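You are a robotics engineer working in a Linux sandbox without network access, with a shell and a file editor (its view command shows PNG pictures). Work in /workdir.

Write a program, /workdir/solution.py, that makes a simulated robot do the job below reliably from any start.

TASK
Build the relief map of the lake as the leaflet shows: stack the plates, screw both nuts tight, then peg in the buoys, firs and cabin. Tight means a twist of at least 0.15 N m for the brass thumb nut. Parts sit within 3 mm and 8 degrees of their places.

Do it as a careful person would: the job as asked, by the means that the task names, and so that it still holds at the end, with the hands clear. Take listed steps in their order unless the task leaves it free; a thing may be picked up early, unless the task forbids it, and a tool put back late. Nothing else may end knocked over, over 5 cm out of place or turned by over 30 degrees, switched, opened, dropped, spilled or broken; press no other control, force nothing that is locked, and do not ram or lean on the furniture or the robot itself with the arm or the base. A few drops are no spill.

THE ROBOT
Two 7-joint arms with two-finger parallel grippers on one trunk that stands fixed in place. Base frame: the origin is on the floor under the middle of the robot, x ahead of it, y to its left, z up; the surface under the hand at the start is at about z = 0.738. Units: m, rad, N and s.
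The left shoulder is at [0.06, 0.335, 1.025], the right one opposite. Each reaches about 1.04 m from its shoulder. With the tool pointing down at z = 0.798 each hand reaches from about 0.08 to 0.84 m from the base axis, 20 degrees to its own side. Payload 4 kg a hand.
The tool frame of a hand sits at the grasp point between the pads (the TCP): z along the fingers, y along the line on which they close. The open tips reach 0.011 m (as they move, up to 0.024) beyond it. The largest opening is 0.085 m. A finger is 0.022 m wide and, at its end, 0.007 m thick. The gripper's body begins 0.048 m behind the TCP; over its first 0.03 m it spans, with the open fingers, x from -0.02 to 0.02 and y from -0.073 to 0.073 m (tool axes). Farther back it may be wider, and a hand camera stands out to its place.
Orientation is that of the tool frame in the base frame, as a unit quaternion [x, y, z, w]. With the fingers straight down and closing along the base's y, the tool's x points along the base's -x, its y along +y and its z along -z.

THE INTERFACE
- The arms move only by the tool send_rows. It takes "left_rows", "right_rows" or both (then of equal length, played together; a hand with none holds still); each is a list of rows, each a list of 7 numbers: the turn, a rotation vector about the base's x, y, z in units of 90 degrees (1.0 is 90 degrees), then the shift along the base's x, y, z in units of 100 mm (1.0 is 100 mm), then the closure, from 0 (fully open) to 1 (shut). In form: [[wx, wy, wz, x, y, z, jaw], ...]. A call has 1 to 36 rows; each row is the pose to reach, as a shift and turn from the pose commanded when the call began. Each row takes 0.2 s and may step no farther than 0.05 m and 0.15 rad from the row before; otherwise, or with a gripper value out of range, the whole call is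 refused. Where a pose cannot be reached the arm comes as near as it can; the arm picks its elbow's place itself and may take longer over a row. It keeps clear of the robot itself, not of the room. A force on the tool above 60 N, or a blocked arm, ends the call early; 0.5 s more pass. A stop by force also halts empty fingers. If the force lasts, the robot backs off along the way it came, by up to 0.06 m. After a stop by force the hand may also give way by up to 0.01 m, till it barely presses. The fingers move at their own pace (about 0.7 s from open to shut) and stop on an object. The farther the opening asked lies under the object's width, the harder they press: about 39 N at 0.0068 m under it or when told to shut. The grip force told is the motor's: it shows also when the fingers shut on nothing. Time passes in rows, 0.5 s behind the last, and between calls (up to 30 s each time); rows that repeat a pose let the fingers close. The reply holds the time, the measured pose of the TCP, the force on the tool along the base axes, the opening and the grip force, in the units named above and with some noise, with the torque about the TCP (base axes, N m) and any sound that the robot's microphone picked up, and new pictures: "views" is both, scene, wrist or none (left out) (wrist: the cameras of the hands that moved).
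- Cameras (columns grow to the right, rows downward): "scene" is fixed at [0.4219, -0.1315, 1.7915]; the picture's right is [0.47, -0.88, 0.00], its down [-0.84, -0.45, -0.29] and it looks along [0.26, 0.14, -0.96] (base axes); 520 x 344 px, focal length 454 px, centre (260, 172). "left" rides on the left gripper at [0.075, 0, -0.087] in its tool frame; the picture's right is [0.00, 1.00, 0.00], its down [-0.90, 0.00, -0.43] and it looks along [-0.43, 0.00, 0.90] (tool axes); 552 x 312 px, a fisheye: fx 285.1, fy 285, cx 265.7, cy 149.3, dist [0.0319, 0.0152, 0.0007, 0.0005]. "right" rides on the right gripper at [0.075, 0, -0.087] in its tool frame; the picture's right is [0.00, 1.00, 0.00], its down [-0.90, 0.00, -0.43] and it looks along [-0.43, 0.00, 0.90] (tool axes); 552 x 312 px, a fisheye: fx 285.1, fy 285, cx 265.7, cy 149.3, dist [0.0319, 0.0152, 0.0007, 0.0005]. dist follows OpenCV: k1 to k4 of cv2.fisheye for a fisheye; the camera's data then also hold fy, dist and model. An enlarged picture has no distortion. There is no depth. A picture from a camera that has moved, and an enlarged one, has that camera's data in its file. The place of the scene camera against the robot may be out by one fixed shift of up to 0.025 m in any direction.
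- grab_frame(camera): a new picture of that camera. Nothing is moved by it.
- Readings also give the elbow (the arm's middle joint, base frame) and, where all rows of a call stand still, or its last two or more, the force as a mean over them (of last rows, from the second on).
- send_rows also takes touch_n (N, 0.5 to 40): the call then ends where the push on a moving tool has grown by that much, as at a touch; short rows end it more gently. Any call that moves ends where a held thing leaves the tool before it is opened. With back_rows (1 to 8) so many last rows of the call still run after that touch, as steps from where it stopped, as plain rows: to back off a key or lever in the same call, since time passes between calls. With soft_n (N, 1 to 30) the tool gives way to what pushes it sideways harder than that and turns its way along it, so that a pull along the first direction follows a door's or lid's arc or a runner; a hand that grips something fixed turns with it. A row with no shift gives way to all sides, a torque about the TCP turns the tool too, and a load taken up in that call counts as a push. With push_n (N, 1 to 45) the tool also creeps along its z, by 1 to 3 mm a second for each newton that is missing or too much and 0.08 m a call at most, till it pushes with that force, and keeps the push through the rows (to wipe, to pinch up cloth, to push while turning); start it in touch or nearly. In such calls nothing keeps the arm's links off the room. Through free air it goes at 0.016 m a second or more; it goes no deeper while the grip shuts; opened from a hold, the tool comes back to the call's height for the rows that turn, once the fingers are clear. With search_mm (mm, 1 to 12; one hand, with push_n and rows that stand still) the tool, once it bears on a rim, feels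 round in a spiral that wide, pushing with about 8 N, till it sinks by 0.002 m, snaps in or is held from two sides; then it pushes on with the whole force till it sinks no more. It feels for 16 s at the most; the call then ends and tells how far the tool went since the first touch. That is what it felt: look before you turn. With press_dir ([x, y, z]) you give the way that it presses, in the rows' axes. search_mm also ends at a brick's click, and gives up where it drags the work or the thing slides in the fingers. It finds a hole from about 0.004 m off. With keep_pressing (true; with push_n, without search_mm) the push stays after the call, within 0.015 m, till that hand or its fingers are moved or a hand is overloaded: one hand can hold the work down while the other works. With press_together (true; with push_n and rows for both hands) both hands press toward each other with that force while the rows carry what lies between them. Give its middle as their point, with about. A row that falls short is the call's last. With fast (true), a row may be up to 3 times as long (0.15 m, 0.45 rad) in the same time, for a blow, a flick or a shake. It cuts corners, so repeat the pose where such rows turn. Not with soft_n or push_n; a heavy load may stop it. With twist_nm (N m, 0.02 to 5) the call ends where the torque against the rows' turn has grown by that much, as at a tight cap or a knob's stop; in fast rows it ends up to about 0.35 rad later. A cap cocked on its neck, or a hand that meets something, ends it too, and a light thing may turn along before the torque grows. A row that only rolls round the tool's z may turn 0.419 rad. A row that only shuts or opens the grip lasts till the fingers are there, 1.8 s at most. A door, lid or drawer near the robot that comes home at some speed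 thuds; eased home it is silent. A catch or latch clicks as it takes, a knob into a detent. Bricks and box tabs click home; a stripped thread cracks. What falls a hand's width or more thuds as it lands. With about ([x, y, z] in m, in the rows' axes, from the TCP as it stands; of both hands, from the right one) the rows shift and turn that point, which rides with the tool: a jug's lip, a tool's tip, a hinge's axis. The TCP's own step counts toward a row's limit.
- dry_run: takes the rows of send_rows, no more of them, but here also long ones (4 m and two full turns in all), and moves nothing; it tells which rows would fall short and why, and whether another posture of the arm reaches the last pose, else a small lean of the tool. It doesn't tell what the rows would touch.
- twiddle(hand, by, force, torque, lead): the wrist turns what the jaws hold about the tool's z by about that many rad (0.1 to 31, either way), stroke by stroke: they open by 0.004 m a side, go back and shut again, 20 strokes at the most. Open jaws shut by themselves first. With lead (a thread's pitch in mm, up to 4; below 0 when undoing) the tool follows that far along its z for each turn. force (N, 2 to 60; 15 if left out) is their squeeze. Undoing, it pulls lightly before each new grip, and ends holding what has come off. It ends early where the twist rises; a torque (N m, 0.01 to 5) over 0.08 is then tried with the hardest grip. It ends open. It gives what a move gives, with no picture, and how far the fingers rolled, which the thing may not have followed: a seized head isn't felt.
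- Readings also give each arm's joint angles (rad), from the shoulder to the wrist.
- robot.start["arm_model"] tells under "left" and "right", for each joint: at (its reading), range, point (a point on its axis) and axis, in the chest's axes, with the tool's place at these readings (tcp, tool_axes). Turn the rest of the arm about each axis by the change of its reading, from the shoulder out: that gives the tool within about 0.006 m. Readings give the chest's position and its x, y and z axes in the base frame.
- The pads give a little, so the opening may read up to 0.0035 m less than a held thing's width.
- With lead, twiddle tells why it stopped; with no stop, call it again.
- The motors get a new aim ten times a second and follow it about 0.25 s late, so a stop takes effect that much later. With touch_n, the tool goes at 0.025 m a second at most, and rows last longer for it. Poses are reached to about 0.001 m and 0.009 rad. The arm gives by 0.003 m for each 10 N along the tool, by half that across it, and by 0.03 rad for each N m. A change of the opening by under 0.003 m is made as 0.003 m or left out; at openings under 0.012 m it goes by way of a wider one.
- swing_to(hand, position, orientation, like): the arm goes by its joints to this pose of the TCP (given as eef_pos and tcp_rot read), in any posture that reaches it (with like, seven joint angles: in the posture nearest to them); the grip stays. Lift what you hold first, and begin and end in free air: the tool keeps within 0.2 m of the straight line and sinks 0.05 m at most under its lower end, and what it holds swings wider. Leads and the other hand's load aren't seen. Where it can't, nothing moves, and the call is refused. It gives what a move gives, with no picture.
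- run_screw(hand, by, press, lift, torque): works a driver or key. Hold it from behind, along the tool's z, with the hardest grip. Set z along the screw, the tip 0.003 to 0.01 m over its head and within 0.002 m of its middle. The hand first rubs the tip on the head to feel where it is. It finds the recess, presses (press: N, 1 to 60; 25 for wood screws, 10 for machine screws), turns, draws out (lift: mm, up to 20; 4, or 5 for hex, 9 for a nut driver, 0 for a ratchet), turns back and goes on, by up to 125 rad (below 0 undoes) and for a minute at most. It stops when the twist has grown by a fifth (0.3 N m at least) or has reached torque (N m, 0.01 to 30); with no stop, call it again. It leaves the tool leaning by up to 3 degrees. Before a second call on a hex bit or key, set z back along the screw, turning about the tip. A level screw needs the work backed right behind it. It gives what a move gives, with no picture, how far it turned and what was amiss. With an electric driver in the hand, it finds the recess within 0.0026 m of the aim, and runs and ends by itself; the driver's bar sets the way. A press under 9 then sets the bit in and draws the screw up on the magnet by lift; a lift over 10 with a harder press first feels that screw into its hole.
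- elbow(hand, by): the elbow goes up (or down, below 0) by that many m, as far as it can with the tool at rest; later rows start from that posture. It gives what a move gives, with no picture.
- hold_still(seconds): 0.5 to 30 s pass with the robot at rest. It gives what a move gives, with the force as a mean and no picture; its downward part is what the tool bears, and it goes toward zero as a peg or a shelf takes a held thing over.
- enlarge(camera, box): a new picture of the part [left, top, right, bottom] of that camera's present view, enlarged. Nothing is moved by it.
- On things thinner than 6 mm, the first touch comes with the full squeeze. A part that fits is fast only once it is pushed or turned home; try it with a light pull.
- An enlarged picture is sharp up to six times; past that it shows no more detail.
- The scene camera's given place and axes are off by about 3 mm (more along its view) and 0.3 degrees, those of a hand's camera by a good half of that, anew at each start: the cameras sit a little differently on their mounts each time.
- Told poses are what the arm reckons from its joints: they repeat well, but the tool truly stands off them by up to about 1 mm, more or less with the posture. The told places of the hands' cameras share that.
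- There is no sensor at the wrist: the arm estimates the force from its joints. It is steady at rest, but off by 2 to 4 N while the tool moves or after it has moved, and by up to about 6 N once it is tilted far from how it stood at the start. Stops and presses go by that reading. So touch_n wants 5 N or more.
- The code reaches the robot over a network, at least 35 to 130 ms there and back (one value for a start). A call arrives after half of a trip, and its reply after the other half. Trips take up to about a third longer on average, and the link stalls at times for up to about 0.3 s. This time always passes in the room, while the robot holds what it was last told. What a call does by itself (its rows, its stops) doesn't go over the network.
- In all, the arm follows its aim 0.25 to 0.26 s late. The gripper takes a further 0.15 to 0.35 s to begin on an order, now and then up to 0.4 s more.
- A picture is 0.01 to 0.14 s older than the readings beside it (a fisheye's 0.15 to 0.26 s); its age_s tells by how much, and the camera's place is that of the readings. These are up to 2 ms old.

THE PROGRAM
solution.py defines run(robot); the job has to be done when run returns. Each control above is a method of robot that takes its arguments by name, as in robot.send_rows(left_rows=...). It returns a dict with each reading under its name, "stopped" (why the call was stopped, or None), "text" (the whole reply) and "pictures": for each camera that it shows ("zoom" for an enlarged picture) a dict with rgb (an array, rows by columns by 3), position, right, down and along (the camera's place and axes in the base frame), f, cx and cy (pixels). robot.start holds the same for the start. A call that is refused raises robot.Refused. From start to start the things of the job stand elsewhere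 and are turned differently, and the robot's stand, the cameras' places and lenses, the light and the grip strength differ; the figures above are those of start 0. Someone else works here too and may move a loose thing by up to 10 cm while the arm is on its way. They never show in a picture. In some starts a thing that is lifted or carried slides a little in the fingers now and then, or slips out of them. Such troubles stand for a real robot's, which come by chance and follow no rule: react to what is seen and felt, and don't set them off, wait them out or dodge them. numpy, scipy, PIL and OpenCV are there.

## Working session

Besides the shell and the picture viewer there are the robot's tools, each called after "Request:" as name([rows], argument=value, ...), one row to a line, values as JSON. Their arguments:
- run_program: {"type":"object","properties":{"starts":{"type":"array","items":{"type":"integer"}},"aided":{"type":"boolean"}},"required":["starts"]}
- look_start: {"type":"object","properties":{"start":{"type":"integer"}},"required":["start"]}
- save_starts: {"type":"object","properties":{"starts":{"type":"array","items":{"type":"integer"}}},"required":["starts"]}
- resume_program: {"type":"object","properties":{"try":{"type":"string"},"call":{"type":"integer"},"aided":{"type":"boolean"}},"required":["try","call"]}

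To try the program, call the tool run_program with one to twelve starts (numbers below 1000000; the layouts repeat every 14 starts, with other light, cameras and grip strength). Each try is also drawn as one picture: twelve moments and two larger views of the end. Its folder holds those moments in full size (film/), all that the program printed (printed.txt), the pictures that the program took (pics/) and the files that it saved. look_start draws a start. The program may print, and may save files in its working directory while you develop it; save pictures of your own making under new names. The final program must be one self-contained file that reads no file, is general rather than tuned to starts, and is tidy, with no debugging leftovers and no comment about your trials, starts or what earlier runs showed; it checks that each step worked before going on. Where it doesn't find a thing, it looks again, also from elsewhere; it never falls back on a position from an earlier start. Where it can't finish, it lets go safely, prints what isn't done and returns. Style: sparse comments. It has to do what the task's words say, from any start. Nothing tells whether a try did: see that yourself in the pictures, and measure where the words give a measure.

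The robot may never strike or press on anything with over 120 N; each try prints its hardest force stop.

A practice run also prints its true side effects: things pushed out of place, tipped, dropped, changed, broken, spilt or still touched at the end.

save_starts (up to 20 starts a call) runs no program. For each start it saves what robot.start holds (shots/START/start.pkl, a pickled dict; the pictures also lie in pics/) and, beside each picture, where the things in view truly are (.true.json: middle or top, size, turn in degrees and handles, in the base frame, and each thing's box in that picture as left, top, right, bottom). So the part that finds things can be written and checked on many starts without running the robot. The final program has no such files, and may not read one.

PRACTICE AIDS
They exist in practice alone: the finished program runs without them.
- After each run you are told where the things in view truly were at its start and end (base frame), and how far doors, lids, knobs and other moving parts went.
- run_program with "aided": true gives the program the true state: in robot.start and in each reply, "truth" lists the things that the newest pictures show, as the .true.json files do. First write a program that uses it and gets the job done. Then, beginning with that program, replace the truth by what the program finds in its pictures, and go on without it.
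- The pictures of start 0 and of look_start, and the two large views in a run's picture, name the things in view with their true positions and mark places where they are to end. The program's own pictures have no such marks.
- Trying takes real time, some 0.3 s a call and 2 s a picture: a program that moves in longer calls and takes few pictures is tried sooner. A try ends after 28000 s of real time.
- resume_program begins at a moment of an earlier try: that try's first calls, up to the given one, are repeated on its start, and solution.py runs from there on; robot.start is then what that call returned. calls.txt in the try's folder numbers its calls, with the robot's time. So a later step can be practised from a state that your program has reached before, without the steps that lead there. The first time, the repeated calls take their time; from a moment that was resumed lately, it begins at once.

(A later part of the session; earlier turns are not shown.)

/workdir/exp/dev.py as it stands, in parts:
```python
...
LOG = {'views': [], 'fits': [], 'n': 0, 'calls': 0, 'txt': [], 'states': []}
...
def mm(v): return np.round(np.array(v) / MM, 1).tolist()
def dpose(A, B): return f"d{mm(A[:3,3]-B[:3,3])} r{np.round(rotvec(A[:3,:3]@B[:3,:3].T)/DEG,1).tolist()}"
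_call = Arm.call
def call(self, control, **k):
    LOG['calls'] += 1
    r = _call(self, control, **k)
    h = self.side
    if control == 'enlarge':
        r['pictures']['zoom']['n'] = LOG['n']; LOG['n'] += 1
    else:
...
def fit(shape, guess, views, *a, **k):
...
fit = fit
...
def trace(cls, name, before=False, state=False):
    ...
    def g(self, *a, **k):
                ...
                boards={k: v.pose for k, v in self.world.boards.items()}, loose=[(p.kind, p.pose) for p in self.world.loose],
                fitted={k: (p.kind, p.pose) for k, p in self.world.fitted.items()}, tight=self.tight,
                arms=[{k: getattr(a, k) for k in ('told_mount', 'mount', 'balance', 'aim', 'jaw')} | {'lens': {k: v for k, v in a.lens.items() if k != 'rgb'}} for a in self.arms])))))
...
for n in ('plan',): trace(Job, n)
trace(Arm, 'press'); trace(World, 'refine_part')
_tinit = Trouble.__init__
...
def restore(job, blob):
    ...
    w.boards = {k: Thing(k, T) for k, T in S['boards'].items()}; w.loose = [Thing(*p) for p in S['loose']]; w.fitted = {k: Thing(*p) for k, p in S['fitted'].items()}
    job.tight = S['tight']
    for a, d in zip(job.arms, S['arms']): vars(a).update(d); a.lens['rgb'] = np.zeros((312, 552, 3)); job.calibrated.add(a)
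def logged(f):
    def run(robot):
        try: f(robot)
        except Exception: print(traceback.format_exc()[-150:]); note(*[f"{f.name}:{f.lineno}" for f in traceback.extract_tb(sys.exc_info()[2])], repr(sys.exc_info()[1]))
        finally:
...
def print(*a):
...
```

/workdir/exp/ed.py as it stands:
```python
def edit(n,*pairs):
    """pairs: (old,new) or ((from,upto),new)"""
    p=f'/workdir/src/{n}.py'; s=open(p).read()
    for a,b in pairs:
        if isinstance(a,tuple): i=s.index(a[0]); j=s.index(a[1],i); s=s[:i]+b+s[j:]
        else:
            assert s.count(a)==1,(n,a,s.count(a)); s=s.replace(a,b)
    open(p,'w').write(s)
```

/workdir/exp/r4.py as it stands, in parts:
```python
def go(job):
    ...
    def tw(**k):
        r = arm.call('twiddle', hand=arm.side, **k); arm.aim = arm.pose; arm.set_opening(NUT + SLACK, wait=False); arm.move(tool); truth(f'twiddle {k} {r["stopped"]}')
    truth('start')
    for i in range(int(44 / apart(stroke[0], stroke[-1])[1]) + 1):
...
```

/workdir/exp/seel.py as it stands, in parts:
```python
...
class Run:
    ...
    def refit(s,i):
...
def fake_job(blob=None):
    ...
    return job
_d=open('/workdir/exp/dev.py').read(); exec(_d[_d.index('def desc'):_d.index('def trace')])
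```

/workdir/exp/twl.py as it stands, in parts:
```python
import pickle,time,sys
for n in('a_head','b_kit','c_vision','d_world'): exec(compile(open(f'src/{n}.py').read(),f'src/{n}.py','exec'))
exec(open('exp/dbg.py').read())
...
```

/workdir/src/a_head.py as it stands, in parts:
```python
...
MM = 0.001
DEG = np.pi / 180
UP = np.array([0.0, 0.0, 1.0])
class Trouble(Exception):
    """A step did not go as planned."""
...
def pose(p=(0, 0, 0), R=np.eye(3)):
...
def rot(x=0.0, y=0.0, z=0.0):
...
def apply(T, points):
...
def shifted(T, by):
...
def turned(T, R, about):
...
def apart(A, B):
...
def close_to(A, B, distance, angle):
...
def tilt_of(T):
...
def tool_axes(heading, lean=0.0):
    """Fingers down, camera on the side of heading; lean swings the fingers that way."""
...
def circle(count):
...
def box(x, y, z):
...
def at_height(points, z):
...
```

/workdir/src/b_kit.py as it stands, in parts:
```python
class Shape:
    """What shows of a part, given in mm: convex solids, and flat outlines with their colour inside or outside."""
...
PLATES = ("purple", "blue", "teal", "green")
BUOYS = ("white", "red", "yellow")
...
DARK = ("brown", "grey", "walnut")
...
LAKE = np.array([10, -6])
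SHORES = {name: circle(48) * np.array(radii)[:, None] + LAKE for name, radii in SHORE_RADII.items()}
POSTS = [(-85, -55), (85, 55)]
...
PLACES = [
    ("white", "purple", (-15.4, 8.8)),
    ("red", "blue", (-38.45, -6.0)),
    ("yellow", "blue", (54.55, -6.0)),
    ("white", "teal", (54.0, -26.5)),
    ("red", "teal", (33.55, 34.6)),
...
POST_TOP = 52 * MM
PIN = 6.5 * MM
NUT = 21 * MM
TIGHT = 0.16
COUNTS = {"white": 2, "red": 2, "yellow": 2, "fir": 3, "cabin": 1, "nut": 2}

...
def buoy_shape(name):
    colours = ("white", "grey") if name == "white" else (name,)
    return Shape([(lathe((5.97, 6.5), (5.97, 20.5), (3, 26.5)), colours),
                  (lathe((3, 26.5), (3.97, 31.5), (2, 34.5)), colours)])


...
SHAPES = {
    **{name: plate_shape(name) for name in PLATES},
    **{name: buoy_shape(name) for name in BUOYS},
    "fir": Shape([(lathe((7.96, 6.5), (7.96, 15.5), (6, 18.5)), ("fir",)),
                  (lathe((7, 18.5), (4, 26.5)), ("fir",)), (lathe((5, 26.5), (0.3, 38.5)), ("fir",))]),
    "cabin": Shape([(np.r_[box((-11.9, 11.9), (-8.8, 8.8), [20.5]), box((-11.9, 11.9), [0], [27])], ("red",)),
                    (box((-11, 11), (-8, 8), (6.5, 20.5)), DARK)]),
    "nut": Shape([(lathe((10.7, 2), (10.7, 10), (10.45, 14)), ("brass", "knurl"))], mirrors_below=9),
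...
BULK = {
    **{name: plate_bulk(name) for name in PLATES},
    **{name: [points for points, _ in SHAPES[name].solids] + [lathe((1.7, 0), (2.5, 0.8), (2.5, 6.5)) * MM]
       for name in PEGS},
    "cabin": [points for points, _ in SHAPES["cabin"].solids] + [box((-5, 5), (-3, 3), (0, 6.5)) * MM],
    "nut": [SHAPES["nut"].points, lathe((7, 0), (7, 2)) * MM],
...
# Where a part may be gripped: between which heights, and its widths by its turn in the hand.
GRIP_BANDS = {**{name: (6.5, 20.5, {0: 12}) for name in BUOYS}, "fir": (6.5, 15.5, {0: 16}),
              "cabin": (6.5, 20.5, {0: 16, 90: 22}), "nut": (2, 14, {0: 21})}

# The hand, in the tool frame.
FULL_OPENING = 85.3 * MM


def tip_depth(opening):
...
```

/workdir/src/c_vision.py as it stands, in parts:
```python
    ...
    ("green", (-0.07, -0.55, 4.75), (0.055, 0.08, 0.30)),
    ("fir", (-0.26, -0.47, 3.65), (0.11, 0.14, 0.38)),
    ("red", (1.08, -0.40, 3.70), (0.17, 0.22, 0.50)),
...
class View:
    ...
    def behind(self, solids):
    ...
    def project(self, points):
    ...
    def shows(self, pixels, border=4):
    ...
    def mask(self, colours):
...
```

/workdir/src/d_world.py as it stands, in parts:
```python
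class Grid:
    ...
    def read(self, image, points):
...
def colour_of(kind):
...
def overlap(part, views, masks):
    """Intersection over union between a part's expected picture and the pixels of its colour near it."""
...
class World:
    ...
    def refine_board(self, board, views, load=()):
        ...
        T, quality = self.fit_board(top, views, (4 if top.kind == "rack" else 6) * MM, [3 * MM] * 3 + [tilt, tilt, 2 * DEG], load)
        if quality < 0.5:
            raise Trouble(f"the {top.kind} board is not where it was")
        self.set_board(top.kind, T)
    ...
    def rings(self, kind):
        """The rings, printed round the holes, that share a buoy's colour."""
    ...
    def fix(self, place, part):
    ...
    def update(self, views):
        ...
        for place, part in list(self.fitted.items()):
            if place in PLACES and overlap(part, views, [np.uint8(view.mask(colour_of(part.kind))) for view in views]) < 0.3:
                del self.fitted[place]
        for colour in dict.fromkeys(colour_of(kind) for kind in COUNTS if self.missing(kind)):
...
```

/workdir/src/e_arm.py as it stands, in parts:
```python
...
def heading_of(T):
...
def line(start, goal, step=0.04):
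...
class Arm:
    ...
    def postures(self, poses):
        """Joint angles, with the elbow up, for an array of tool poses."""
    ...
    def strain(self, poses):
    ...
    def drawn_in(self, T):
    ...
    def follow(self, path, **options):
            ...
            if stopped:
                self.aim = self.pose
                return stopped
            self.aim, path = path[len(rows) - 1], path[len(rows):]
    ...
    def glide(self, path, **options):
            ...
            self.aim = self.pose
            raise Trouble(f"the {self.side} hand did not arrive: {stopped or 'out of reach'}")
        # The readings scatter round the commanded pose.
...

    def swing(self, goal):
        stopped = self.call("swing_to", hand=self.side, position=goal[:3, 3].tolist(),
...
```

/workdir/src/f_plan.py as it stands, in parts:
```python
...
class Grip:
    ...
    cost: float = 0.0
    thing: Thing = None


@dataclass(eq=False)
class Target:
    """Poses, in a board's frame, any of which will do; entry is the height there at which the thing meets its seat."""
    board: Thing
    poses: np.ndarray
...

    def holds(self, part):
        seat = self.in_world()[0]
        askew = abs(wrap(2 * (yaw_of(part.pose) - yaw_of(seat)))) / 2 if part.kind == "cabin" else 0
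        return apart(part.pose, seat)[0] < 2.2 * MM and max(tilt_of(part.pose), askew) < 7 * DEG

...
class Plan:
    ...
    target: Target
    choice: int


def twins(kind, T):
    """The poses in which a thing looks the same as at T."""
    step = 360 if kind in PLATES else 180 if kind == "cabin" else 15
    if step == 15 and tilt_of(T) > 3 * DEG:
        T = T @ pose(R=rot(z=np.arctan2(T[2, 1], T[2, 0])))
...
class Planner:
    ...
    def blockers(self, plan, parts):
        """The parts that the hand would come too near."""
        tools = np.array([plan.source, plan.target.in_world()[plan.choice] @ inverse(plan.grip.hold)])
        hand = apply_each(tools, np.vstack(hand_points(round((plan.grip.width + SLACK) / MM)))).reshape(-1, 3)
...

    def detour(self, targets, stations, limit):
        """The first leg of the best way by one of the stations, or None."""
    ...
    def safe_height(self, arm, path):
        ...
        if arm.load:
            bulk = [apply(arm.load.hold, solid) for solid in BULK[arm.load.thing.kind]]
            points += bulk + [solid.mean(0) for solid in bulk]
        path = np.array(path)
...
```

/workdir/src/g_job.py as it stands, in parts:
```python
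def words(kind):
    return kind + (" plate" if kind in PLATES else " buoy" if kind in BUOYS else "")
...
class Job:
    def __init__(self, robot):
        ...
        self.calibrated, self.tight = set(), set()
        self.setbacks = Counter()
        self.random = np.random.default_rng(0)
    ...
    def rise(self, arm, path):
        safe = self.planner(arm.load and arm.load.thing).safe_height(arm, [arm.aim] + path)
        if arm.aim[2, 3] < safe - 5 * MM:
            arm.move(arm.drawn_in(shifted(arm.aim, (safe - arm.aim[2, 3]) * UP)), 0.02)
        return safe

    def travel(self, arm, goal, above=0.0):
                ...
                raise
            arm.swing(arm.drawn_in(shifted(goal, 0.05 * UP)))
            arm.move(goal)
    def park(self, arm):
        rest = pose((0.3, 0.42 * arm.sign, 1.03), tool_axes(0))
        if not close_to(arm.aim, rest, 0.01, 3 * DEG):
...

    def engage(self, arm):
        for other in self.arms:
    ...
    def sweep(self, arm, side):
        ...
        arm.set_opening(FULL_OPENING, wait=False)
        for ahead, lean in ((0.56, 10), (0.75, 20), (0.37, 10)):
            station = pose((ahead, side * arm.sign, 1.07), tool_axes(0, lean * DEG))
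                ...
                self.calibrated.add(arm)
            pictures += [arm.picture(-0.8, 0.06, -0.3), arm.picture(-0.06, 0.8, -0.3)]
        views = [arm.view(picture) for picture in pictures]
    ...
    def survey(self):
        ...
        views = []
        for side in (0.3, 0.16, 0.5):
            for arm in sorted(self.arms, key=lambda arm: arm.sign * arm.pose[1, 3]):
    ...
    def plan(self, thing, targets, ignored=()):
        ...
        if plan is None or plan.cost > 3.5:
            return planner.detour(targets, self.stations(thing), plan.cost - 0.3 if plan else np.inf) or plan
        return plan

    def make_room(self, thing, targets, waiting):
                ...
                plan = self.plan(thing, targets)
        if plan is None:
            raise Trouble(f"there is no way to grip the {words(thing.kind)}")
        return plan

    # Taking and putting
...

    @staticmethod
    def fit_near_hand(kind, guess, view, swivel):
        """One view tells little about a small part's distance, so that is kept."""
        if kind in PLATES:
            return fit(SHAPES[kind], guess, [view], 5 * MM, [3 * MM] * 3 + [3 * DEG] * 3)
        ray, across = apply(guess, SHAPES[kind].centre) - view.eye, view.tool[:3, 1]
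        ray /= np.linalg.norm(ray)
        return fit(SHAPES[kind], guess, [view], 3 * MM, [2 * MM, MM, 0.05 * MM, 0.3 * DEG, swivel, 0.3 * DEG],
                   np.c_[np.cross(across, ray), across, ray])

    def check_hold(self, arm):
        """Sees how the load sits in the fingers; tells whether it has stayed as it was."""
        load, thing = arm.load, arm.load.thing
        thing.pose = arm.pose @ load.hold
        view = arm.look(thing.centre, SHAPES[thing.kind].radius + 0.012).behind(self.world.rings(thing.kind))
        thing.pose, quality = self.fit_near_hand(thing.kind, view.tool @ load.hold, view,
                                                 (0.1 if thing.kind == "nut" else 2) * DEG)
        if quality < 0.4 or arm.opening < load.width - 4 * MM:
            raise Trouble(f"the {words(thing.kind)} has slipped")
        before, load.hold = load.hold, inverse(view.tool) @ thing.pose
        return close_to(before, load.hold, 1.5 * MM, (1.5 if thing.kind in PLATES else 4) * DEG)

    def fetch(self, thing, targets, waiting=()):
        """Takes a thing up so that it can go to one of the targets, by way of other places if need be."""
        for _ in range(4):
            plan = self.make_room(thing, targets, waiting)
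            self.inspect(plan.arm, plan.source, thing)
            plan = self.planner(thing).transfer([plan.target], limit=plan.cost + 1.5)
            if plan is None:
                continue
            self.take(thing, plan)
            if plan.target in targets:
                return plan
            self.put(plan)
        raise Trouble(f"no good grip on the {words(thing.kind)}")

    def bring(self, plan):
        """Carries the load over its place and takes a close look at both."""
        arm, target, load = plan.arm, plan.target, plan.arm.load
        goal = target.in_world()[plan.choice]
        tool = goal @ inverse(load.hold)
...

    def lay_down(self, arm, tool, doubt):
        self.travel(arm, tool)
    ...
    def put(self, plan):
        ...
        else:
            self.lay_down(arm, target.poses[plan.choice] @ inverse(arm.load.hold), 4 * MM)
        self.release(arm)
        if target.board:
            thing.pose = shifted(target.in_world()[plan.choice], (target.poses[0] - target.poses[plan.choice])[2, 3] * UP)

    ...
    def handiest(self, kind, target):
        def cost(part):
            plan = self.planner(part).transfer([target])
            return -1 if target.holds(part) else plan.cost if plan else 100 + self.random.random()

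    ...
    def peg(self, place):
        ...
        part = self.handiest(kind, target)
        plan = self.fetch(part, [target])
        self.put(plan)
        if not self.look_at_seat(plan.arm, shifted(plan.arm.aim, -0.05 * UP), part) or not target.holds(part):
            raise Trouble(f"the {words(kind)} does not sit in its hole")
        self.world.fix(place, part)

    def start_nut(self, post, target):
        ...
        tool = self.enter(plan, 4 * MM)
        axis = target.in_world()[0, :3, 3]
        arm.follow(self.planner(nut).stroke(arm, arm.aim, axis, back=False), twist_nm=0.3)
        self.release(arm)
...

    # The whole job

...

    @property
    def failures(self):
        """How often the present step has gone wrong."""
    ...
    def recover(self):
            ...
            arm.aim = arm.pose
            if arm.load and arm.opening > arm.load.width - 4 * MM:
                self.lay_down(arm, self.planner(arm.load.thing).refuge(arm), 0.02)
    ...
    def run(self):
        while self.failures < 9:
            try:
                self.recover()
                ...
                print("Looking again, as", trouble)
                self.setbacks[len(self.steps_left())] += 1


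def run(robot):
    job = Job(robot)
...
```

```bash
cd /workdir && cp -r src tmp/src19 && cat > tmp/e.py <<'EOF'
exec(open('exp/ed.py').read())
edit('b_kit',
('PIN = 6.5 * MM','PIN = 7 * MM'),
('TIGHT = 0.16\n','PITCH = 1 * MM\nTHREAD = 5.6 * MM\nTIGHT = 0.152\n'),
('(5.97, 6.5), (5.97, 20.5), (3, 26.5)','(5.97, 7), (5.97, 20), (3, 26)'),
('(3, 26.5), (3.97, 31.5), (2, 34.5)','(3, 26), (3.97, 31), (2, 34)'),
('(7.96, 6.5), (7.96, 15.5), (6, 18.5)','(7.96, 7), (7.96, 15), (6, 18)'),
('(7, 18.5), (4, 26.5)','(7, 18), (4, 26)'),('(5, 26.5), (0.3, 38.5)','(5, 26), (0.3, 38)'),
('(-8.8, 8.8), [20.5])','(-8.8, 8.8), [20])'),('(-8, 8), (6.5, 20.5))','(-8, 8), (7, 20))'),
('(2.5, 6.5)) * MM','(2.5, 7)) * MM'),('(0, 6.5)) * MM','(0, 7)) * MM'),
(('GRIP_BANDS = ','\n\n\n# The hand'),'''GRIP_BANDS = {**{name: (7, 20, {0: 12}) for name in BUOYS}, "fir": (7, 15, {0: 16}),
              "cabin": (7, 20, {0: 16, 90: 22}), "nut": (2, 14, {0: 21})}'''))
edit('c_vision',
('''    ("fir", (-0.26''','''    ("green", (-0.055, -0.48, 4.10), (0.035, 0.06, 0.22)),
    ("fir", (-0.26'''))
edit('d_world',
('''            if place in PLACES and overlap(part, views, [np.uint8(view.mask(colour_of(part.kind))) for view in views]) < 0.3:
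''','''            near = [view for view in views if view.shows(view.project(part.centre))]
            if place in PLACES and near and overlap(part, near, [np.uint8(view.mask(colour_of(part.kind))) for view in near]) < 0.3:
'''),
('        if quality < 0.5:\n            raise Trouble(f"the {top.kind} board','        if quality < 0.42:\n            raise Trouble(f"the {top.kind} board'))
edit('e_arm',
('''            self.aim = self.pose
            raise Trouble(f"the {self.side} hand did not''','''            raise Trouble(f"the {self.side} hand did not'''),
(('    @property\n    def twist','    @property\n    def squeeze'),''),
('''    def swing(self, goal):''','''    def lift(self, height):
        """Goes up as far as the arm allows."""
        goal = self.drawn_in(shifted(self.aim, height * UP))
        stopped = self.follow(line(self.aim, goal, 0.02) + [goal])
        if stopped:
            raise Trouble(f"the {self.side} arm was stopped: {stopped}")

    def roll(self, angle, torque):
        """Rolls what is between the open fingers clockwise; tells whether it withstood the torque."""
        stopped = self.call("twiddle", hand=self.side, by=angle, torque=torque)["stopped"]
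        self.aim = self.pose
        return "torque asked" in (stopped or "")

    def swing(self, goal):'''))
edit('f_plan',
('''    def holds(self, part):''','''    def holds(self, part, margin=2.2 * MM):'''),
('< 2.2 * MM and max(','< margin and max('),
('''    def detour(self''','''    def crown_grip(self, arm, heading, foot):
        """The most upright tool pose with the fingertips on the upper rim of a nut."""
        leans = np.arange(-40, 41, 2) * DEG
        tools = np.array([pose(foot + 0.0115 * UP, tool_axes(heading, lean)) for lean in leans])
        tools = tools @ pose((2.5 * MM - tip_depth(NUT)) * UP)
        _, best = cheapest(self.round_goal, tools, arm.strain(tools) + 12 * abs(leans), [NUT + SLACK])
        if best is None:
            raise Trouble("there is no way to try the nut")
        return tools[best]

    def haul(self):
        """An arm, a pose of its shut fingers in a plate's lake, and a free way to draw the plate within reach."""
        plate, world = self.thing, self.world
        ways = at_height(np.vstack([circle(24) * length for length in np.arange(0.03, 0.17, 0.015)]), 0)
        points = apply(plate.pose, box(np.linspace(-0.1, 0.1, 41), np.linspace(-0.07, 0.07, 29), [0]))
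        swept = np.array([world.grid.read(self.heights, points + np.linspace(0.2, 1.1, 8)[:, None, None] * way) for way in ways])
        pushing = (swept > world.table + 2 * MM).mean((1, 2)) * 100 + (swept > world.table + 0.011).any((1, 2)) * 5
        ends = np.array([shifted(plate.pose, 0.85 * way) for way in ways])
        tips = pose(-tip_depth(0) * UP)
        options = [(pose(apply(plate.pose, np.r_[LAKE, 2 + 11 * np.sin(lean)] * MM), tool_axes(heading, lean)) @ tips, lean)
                   for heading in np.arange(-90, 91, 15) * DEG for lean in np.arange(0, 45, 5) * DEG]
        tools, leans = map(np.array, zip(*options))
        choices = []
        for arm in self.arms:
            costs = effort(arm, grips_of(plate.kind)[1], ends) + [[grip.cost] for grip in grips_of(plate.kind)[0]]
            costs = costs.min(0) + pushing + 8 * np.linalg.norm(ways, axis=1)
            cost, best = cheapest(self.round_source, tools, arm.strain(tools) + 2 * leans, [0])
            if cost + costs.min() < np.inf:
                choices.append((cost + costs.min(), arm, tools[best], ways[np.argmin(costs)]))
        if not choices:
            raise Trouble(f"the {plate.kind} plate is out of reach")
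        _, arm, tool, way = min(choices, key=lambda choice: choice[0])
        toward = way / np.linalg.norm(way)
        play = np.max((SHORES[plate.kind] - LAKE) @ (toward @ plate.pose[:3, :2])) * MM - 8 * MM
        return arm, tool, way + play * toward

    def detour(self'''))
edit('g_job',
(('        if arm.aim[2, 3] < safe - 5 * MM:','        return safe'),'''        if arm.aim[2, 3] < safe - 5 * MM:
            arm.lift(safe - arm.aim[2, 3])
'''),
('''            arm.swing(arm.drawn_in(shifted(goal, 0.05 * UP)))''','''            arm.lift(0.1)
            arm.swing(arm.aim)'''),
(('        rest = pose((0.3, 0.42','    def engage'),'''        rest = pose((0.47, 0.46 * arm.sign, 1.03), tool_axes(0))
        if not close_to(arm.aim, rest, 0.01, 3 * DEG):
            self.travel(arm, rest)
            if abs(arm.joints - arm.postures(rest[None])).max() > 1.2:
                arm.swing(rest)

'''),
('(0.37, 10))','(0.45, -5))'),('arm.picture(-0.8, 0.06, -0.3), arm.picture(-0.06, 0.8, -0.3)','arm.picture(-0.88, 0.06, -0.3), arm.picture(-0.06, 0.88, -0.3)'),
('(0.3, 0.16, 0.5)','(0.27, 0.14, 0.5)'),
('''        if plan is None:
            raise Trouble(f"there is no way to grip the {words(thing.kind)}")
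        return plan
''','''        return plan
'''),
(('    @staticmethod\n    def fit_near_hand','    def lay_down'),'''    @staticmethod
    def fit_near_hand(kind, guess, view, swivel, doubt=1):
        """One view tells little about a small part's distance, so that is kept."""
        if kind in PLATES:
            return fit(SHAPES[kind], guess, [view], 5 * MM * doubt, np.repeat([3 * MM, 3 * DEG], 3) * doubt)
        ray, across = apply(guess, SHAPES[kind].centre) - view.eye, view.tool[:3, 1]
        ray /= np.linalg.norm(ray)
        spread = [2 * MM * doubt, MM, 0.05 * MM, 0.3 * DEG, swivel * doubt, 0.3 * DEG]
        return fit(SHAPES[kind], guess, [view], 3 * MM * doubt, spread, np.c_[np.cross(across, ray), across, ray])

    def check_hold(self, arm):
        """Sees how the load sits in the fingers; tells whether it has stayed as it was."""
        load, thing = arm.load, arm.load.thing
        thing.pose = arm.pose @ load.hold
        view = arm.look(thing.centre, SHAPES[thing.kind].radius + 0.012).behind(self.world.rings(thing.kind))
        swivel, quality = (0.1 if thing.kind == "nut" else 2) * DEG, 0
        for doubt in (1, 3):
            if quality < 0.8:
                seen, agreeing = self.fit_near_hand(thing.kind, view.tool @ load.hold, view, swivel, doubt)
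                if agreeing > quality + 0.15:
                    thing.pose, quality = seen, agreeing
        if quality < 0.35 or arm.opening < load.width - 4 * MM:
            raise Trouble(f"the {words(thing.kind)} has slipped")
        before, load.hold = load.hold, inverse(view.tool) @ thing.pose
        return close_to(before, load.hold, *((1.2 * MM, DEG) if thing.kind in PLATES else (1.5 * MM, 4 * DEG)))

    def haul(self, plate):
        arm, tool, _ = self.planner(plate).haul()
        self.inspect(arm, tool, plate)
        arm, tool, way = Planner(self.world, [arm], plate).haul()
        arm.set_opening(0, wait=False)
        self.travel(arm, tool, 0.04)
        arm.move(tool, 0.005, touch_n=12)
        arm.move(shifted(tool, way), 0.005, touch_n=15)
        self.rise(arm, [])
        raise Trouble(f"the {words(plate.kind)} had to be drawn nearer")

    def fetch(self, thing, targets, waiting=()):
        """Takes a thing up so that it can go to one of the targets, by way of other places if need be."""
        for _ in range(4):
            plan = self.make_room(thing, targets, waiting)
            if plan is None:
                break
            if thing.kind in PLATES and plan.target.board:
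                self.measure_seat(plan)
            self.inspect(plan.arm, plan.source, thing)
            plan = Planner(self.world, [plan.arm], thing).transfer([plan.target], limit=plan.cost + 1.5)
            if plan is None:
                continue
            self.take(thing, plan)
            if plan.target in targets:
                return plan
            self.put(plan)
        if thing.kind in PLATES:
            self.haul(thing)
        raise Trouble(f"there is no good grip on the {words(thing.kind)}")

    def measure_seat(self, plan):
        arm, load, goal = plan.arm, plan.arm.load, plan.goal
        self.engage(arm)
        if not load:
            arm.set_opening(FULL_OPENING, wait=False)
        views = self.look_twice(arm, goal @ inverse((load or plan.grip).hold), goal[:3, 3], 0.12)
        self.world.refine_board(plan.target.board, views, load.bulk if load else [])

    def bring(self, plan):
        """Carries the load over its place and takes a close look at both; a plate hides its place."""
        arm, load = plan.arm, plan.arm.load
        if plan.target.board and load.thing.kind not in PLATES:
            self.measure_seat(plan)
        else:
            self.travel(arm, plan.goal @ inverse(load.hold))
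        if not self.check_hold(arm):
            plan.choice = self.planner(load.thing).placing(arm, plan.target)
            if plan.choice is None:
                raise Trouble(f"the {words(load.thing.kind)} has slid too far")

    def hover(self, arm, place):
        """Brings the load to a pose and sees that it is there."""
        if arm.aim[2, 3] > (place @ inverse(arm.load.hold))[2, 3] + 8 * MM:
            self.travel(arm, place @ inverse(arm.load.hold), 0.01)
        for _ in range(3):
            arm.move(place @ inverse(arm.load.hold), 0.005, touch_n=12)
            if self.check_hold(arm):
                break

    def enter(self, plan, depth):
        """Lowers the load about so far into its seat, feeling round the place seen; gives the seated tool pose."""
        arm, target, load = plan.arm, plan.target, plan.arm.load
        rim = target.entry - target.poses[plan.choice, 2, 3]
        for offset in ((0, 0), (0, 0), (-1.3, 0), (1.3, 0), (0, 1.2), (0, -1.2), (-2.6, 0), (2.6, 0)):
            goal = shifted(plan.goal, rot(z=heading_of(plan.goal @ inverse(load.hold)))[:, :2] @ offset * MM)
            self.hover(arm, shifted(goal, (rim + 4 * MM) * UP))
            high, low = arm.aim, shifted(goal, max(rim - depth, 0) * UP)
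            if load.thing.kind in PLATES:
                entered = self.thread(arm, low)
            else:
                short = arm.press(low @ inverse(load.hold), 1.2 * MM, 10)
                entered = short < (4 if target.turning else 1.5) * MM and self.check_hold(arm)
            if entered:
                return goal @ inverse(load.hold)
            arm.move(high)
            self.check_hold(arm)
        raise Trouble(f"the {words(load.thing.kind)} does not go in")

    def thread(self, arm, low):
        """Lowers a plate down both posts, easing it over the step where stud meets post; tells whether it got there."""
        load, holes = arm.load, at_height(POSTS, 0) * MM
        for reach in (0.8 * MM, 1.1 * MM, 1.4 * MM, None):
            arm.press(low @ inverse(load.hold), 1.2 * MM, 9)
            self.check_hold(arm)
            short = np.max((apply(load.thing.pose, holes) - apply(low, holes))[:, 2])
            if reach is None or not 2.5 * MM < short < 8.5 * MM:
                return short <= 2.5 * MM
            level = shifted(low, short * UP) @ inverse(load.hold)
            arm.follow(line(arm.aim, level))
            arm.follow([shifted(turned(level, rot(z=6 * reach * np.sin(7 * phase)), low[:3, 3]),
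                                rot(z=phase) @ [reach * np.sin(5 * phase), 0, -0.7 * MM * phase])
                        for phase in np.linspace(0, np.pi, 36)], touch_n=14)

'''),
('target.poses[plan.choice] @ inverse(arm.load.hold), 4 * MM)','plan.goal @ inverse(arm.load.hold), 4 * MM)'),
('shifted(target.in_world()[plan.choice], (target.poses[0]','shifted(plan.goal, (target.poses[0]'),
('return -1 if target.holds(part) else','return -1 if target.holds(part, 4 * MM) else'),
(('        plan = self.fetch(part, [target])\n        self.put(plan)\n        if not self.look_at_seat','        self.world.fix(place, part)'),
'''        if not target.holds(part, 4 * MM):
            plan = self.fetch(part, [target])
            self.put(plan)
            if not self.look_at_seat(plan.arm, shifted(plan.arm.aim, -0.05 * UP), part) or not target.holds(part):
                raise Trouble(f"the {words(kind)} does not sit in its hole")
'''),
(('        axis = target.in_world()[0, :3, 3]\n        arm.follow(self.planner','    # The whole job'),
'''        stroke = self.planner(nut).stroke(arm, arm.aim, plan.goal[:3, 3], back=False)
        arm.follow(stroke, twist_nm=0.35)
        self.wound[post] = apart(stroke[0], arm.aim)[1]
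        self.release(arm)
        if not self.look_at_seat(arm, tool, nut) or np.linalg.norm((nut.pose - plan.goal)[:2, 3]) > 2 * MM:
            raise Trouble("the nut is not on its post")
        self.world.fix(post, nut)

    def thread_left(self, post):
        """About how far the nut has yet to be turned."""
        return max(2 * np.pi * THREAD / PITCH - self.wound[post], 0)

    def find_nut(self, plan, post):
        """Looks at a nut on its post; gives the point on the plate under it."""
        nut = self.world.fitted[post]
        nut.pose[2, 3] = plan.goal[2, 3] + self.thread_left(post) * PITCH / (2 * np.pi)
        if not self.look_at_seat(plan.arm, plan.goal @ inverse(plan.grip.hold), nut):
            raise Trouble("the nut is not to be seen on its post")
        return np.r_[nut.pose[:2, 3], plan.goal[2, 3]]

    def reach_nut(self, arm, tool):
        arm.set_opening(NUT + SLACK, wait=False)
        self.travel(arm, tool, 0.04)
        arm.move(tool, 0.005, touch_n=12)

    @staticmethod
    def turn_nut(arm, stroke, twist):
        """One stroke with the hardest grip, and back with open fingers; gives the angle and the grip's force."""
        arm.set_opening(0)
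        if abs(arm.opening - NUT) > 3 * MM:
            raise Trouble("the fingers missed the nut")
        arm.follow(stroke, twist_nm=twist)
        angle, squeeze = apart(stroke[0], arm.aim)[1], arm.squeeze
        arm.set_opening(NUT + SLACK)
        arm.glide(stroke[np.argmin([apart(T, arm.aim)[1] for T in stroke])::-1])
        return angle, squeeze

    def run_down(self, plan, post):
        """Winds the nut down in long strokes, up to its last turn."""
        arm, foot = plan.arm, self.find_nut(plan, post)
        tool = pose(foot, plan.goal[:3, :3]) @ inverse(plan.grip.hold)
        stroke = self.planner(self.world.fitted[post]).stroke(arm, tool, foot)
        self.reach_nut(arm, stroke[0])
        for _ in range(50):
            if self.thread_left(post) > LAST_TURN:
                self.wound[post] += self.turn_nut(arm, stroke, 0.35)[0]
        arm.lift(0.03)

    def tighten(self, plan, post):
        """Short rolls, lest the stack turn along, until the nut withstands the twist; tells whether it does."""
        arm, foot = plan.arm, self.find_nut(plan, post)
        tool = self.planner(self.world.fitted[post]).crown_grip(arm, heading_of(plan.goal @ inverse(plan.grip.hold)), foot)
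        self.reach_nut(arm, tool)
        proofs = 0
        for _ in range(25):
            _, squeeze = self.turn_nut(arm, [turned(tool, rot(z=-0.04 * step), foot) for step in range(6)], 0.25)
            arm.move(tool @ pose(R=rot(z=-0.25)))
            proofs = proofs + 1 if arm.roll(0.5, max(TIGHT, 0.0055 * squeeze)) else 0
            arm.move(tool)
            if proofs == 3:
                break
        arm.lift(0.03)
        self.wound[post] += LAST_TURN
        return proofs == 3

    def screw(self, post):
        target = Target(self.world.boards["base"], twins("nut", pose(np.r_[post, 44] * MM)), entry=POST_TOP, turning=True)
        if post not in self.world.fitted:
            self.start_nut(post, target)
        plan = self.planner(self.world.fitted[post]).transfer([target])
        if plan is None:
            raise Trouble("there is no way to turn the nut")
        if self.thread_left(post) > LAST_TURN:
            self.run_down(plan, post)
        tight = self.tighten(plan, post)
        self.find_nut(plan, post)
        if not (tight and target.holds(self.world.fitted[post])):
            raise Trouble("the nut is not tight")
        self.tight.add(post)

'''),
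('self.setbacks = Counter()','self.setbacks, self.wound = Counter(), Counter()'),
('def words(kind):','LAST_TURN = 5.5\n\n\ndef words(kind):'),
('''            arm.aim = arm.pose
            if arm.load and''','''            if arm.load and'''),
('''        while self.failures < 9:
            try:''','''        for _ in range(30):
            try:'''),
('''                self.setbacks[len(self.steps_left())] += 1
''','''                self.setbacks[len(self.steps_left())] += 1
                if self.failures > 8:
                    return
'''))
edit('f_plan',
('''    thing: Thing = None

''','''    thing: Thing = None

    @property
    def bulk(self):
        return [apply(self.hold, solid) for solid in BULK[self.thing.kind]]

'''),
('''    choice: int

''','''    choice: int

    @property
    def goal(self):
        return self.target.in_world()[self.choice]

'''),
('plan.target.in_world()[plan.choice] @ inverse','plan.goal @ inverse'),
('''            bulk = [apply(arm.load.hold, solid) for solid in BULK[arm.load.thing.kind]]
            points += bulk + [solid.mean(0) for solid in bulk]''','''            points += arm.load.bulk + [solid.mean(0) for solid in arm.load.bulk]'''))
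s=open('exp/dev.py').read()
s=s.replace("""    r = _call(self, control, **k)
""","""    r = _call(self, control, **k)
    LOG.setdefault('t0', r.get('time') or 0)
    if (r.get('time') or 0) > LOG['t0'] + CAP: raise Cap('time cap')
""").replace("_call = Arm.call","CAP = 3300\nclass Cap(BaseException): pass\n_call = Arm.call").replace("except Exception: print(traceback","except (Exception, Cap): print(traceback")
s=s.replace("trace(Arm, 'press');","trace(Arm, 'press'); trace(Arm, 'roll'); trace(Job, 'haul', before=True);")
s=s.replace("tight=self.tight,","tight=self.tight, wound=self.wound,").replace("    job.tight = S['tight']\n","    job.tight = S['tight']; job.wound = S.get('wound', Counter())\n")
open('exp/dev.py','w').write(s)
EOF
python3 tmp/e.py && python3 build.py dev
cat > tmp/a.py <<'EOF'
exec(open('/workdir/exp/seel.py').read())
r=Run('19/35'); print([round(r.refit(i)[1],2) for i,f in enumerate(r.L['fits']) if f[0]=='fir' and len(f[3])==1], r.refit(61)[1])
r=Run('19/31'); job=fake_job(r.L['states'][-1][1]); w=job.world; p=w.boards['purple']; t=time.time(); a,T,way=job.planner(p).haul(); print(a.side,mm(T[:3,3]),heading_of(T)/DEG,tilt_of(T)/DEG,mm(way),time.time()-t)
# cabin dims
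L=[]
for s in (29,36,41,30):
    r=Run(f'19/{s}'); L+=[(f,[r.view(v) for v in f[3]]) for f in r.L['fits'] if f[0]=='cabin']
for e,top,hy in ((19,27,9),(19.5,27,8.8),(19.5,27,9),(20,27,8.8),(20,27,9),(19,27,8.8),(19,26.5,8.8)):
    sh=Shape([(np.r_[box((-11.9,11.9),(-hy,hy),[e]),box((-11.9,11.9),[0],[top])],("red",)),(box((-11,11),(-8,8),(7,e)),DARK)]); A=[]
    for f,V in L:
        T,q=fit(sh,f[1],V,*f[4]); A.append((q,tilt_of(T)/DEG))
    print(e,top,hy,np.mean(A,0).round(2))
EOF
python3 tmp/a.py;  python3 exp/vw.py 4 330 19/35:75,75L,76,76L
```

```text
[np.float64(0.78), np.float64(0.93), np.float64(0.96), np.float64(0.93), np.float64(1.0), np.float64(1.0), np.float64(0.94), np.float64(0.66), np.float64(1.0), np.float64(1.0), np.float64(0.82), np.float64(0.58), np.float64(1.0), np.float64(1.0), np.float64(0.97), np.float64(0.94), np.float64(1.0), np.float64(1.0), np.float64(0.97), np.float64(0.97), np.float64(1.0), np.float64(1.0), np.float64(1.0), np.float64(0.94), np.float64(1.0), np.float64(1.0), np.float64(1.0), np.float64(0.97), np.float64(1.0), np.float64(1.0), np.float64(1.0), np.float64(0.86), np.float64(1.0), np.float64(1.0), np.float64(1.0), np.float64(0.97)] 0.49902152641878667
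left [851.0, 358.0, 765.9] 29.999999999999996 160.00000000000003 [-82.8, 0.0, 0.0] 0.22365069389343262
19 27 9 [0.74 1.32]
19.5 27 8.8 [0.83 0.64]
19.5 27 9 [0.9  1.41]
20 27 8.8 [0.94 0.76]
20 27 9 [0.87 1.15]
19 27 8.8 [0.73 0.79]
19 26.5 8.8 [0.73 0.76]
```

View /workdir/tmp/m.png

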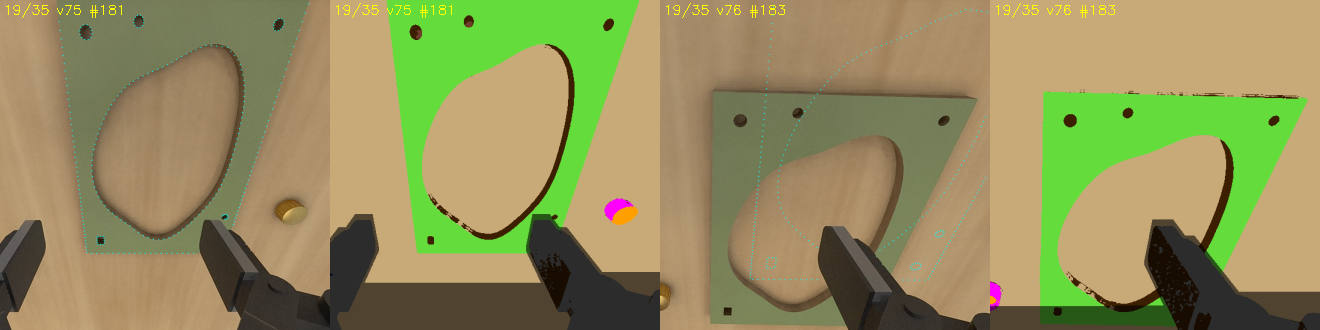

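```bash
cd /workdir && wc -l src/*
```

```text
  107 src/a_head.py
  155 src/b_kit.py
  232 src/c_vision.py
  367 src/d_world.py
  198 src/e_arm.py
  333 src/f_plan.py
  514 src/g_job.py
 1906 total
```

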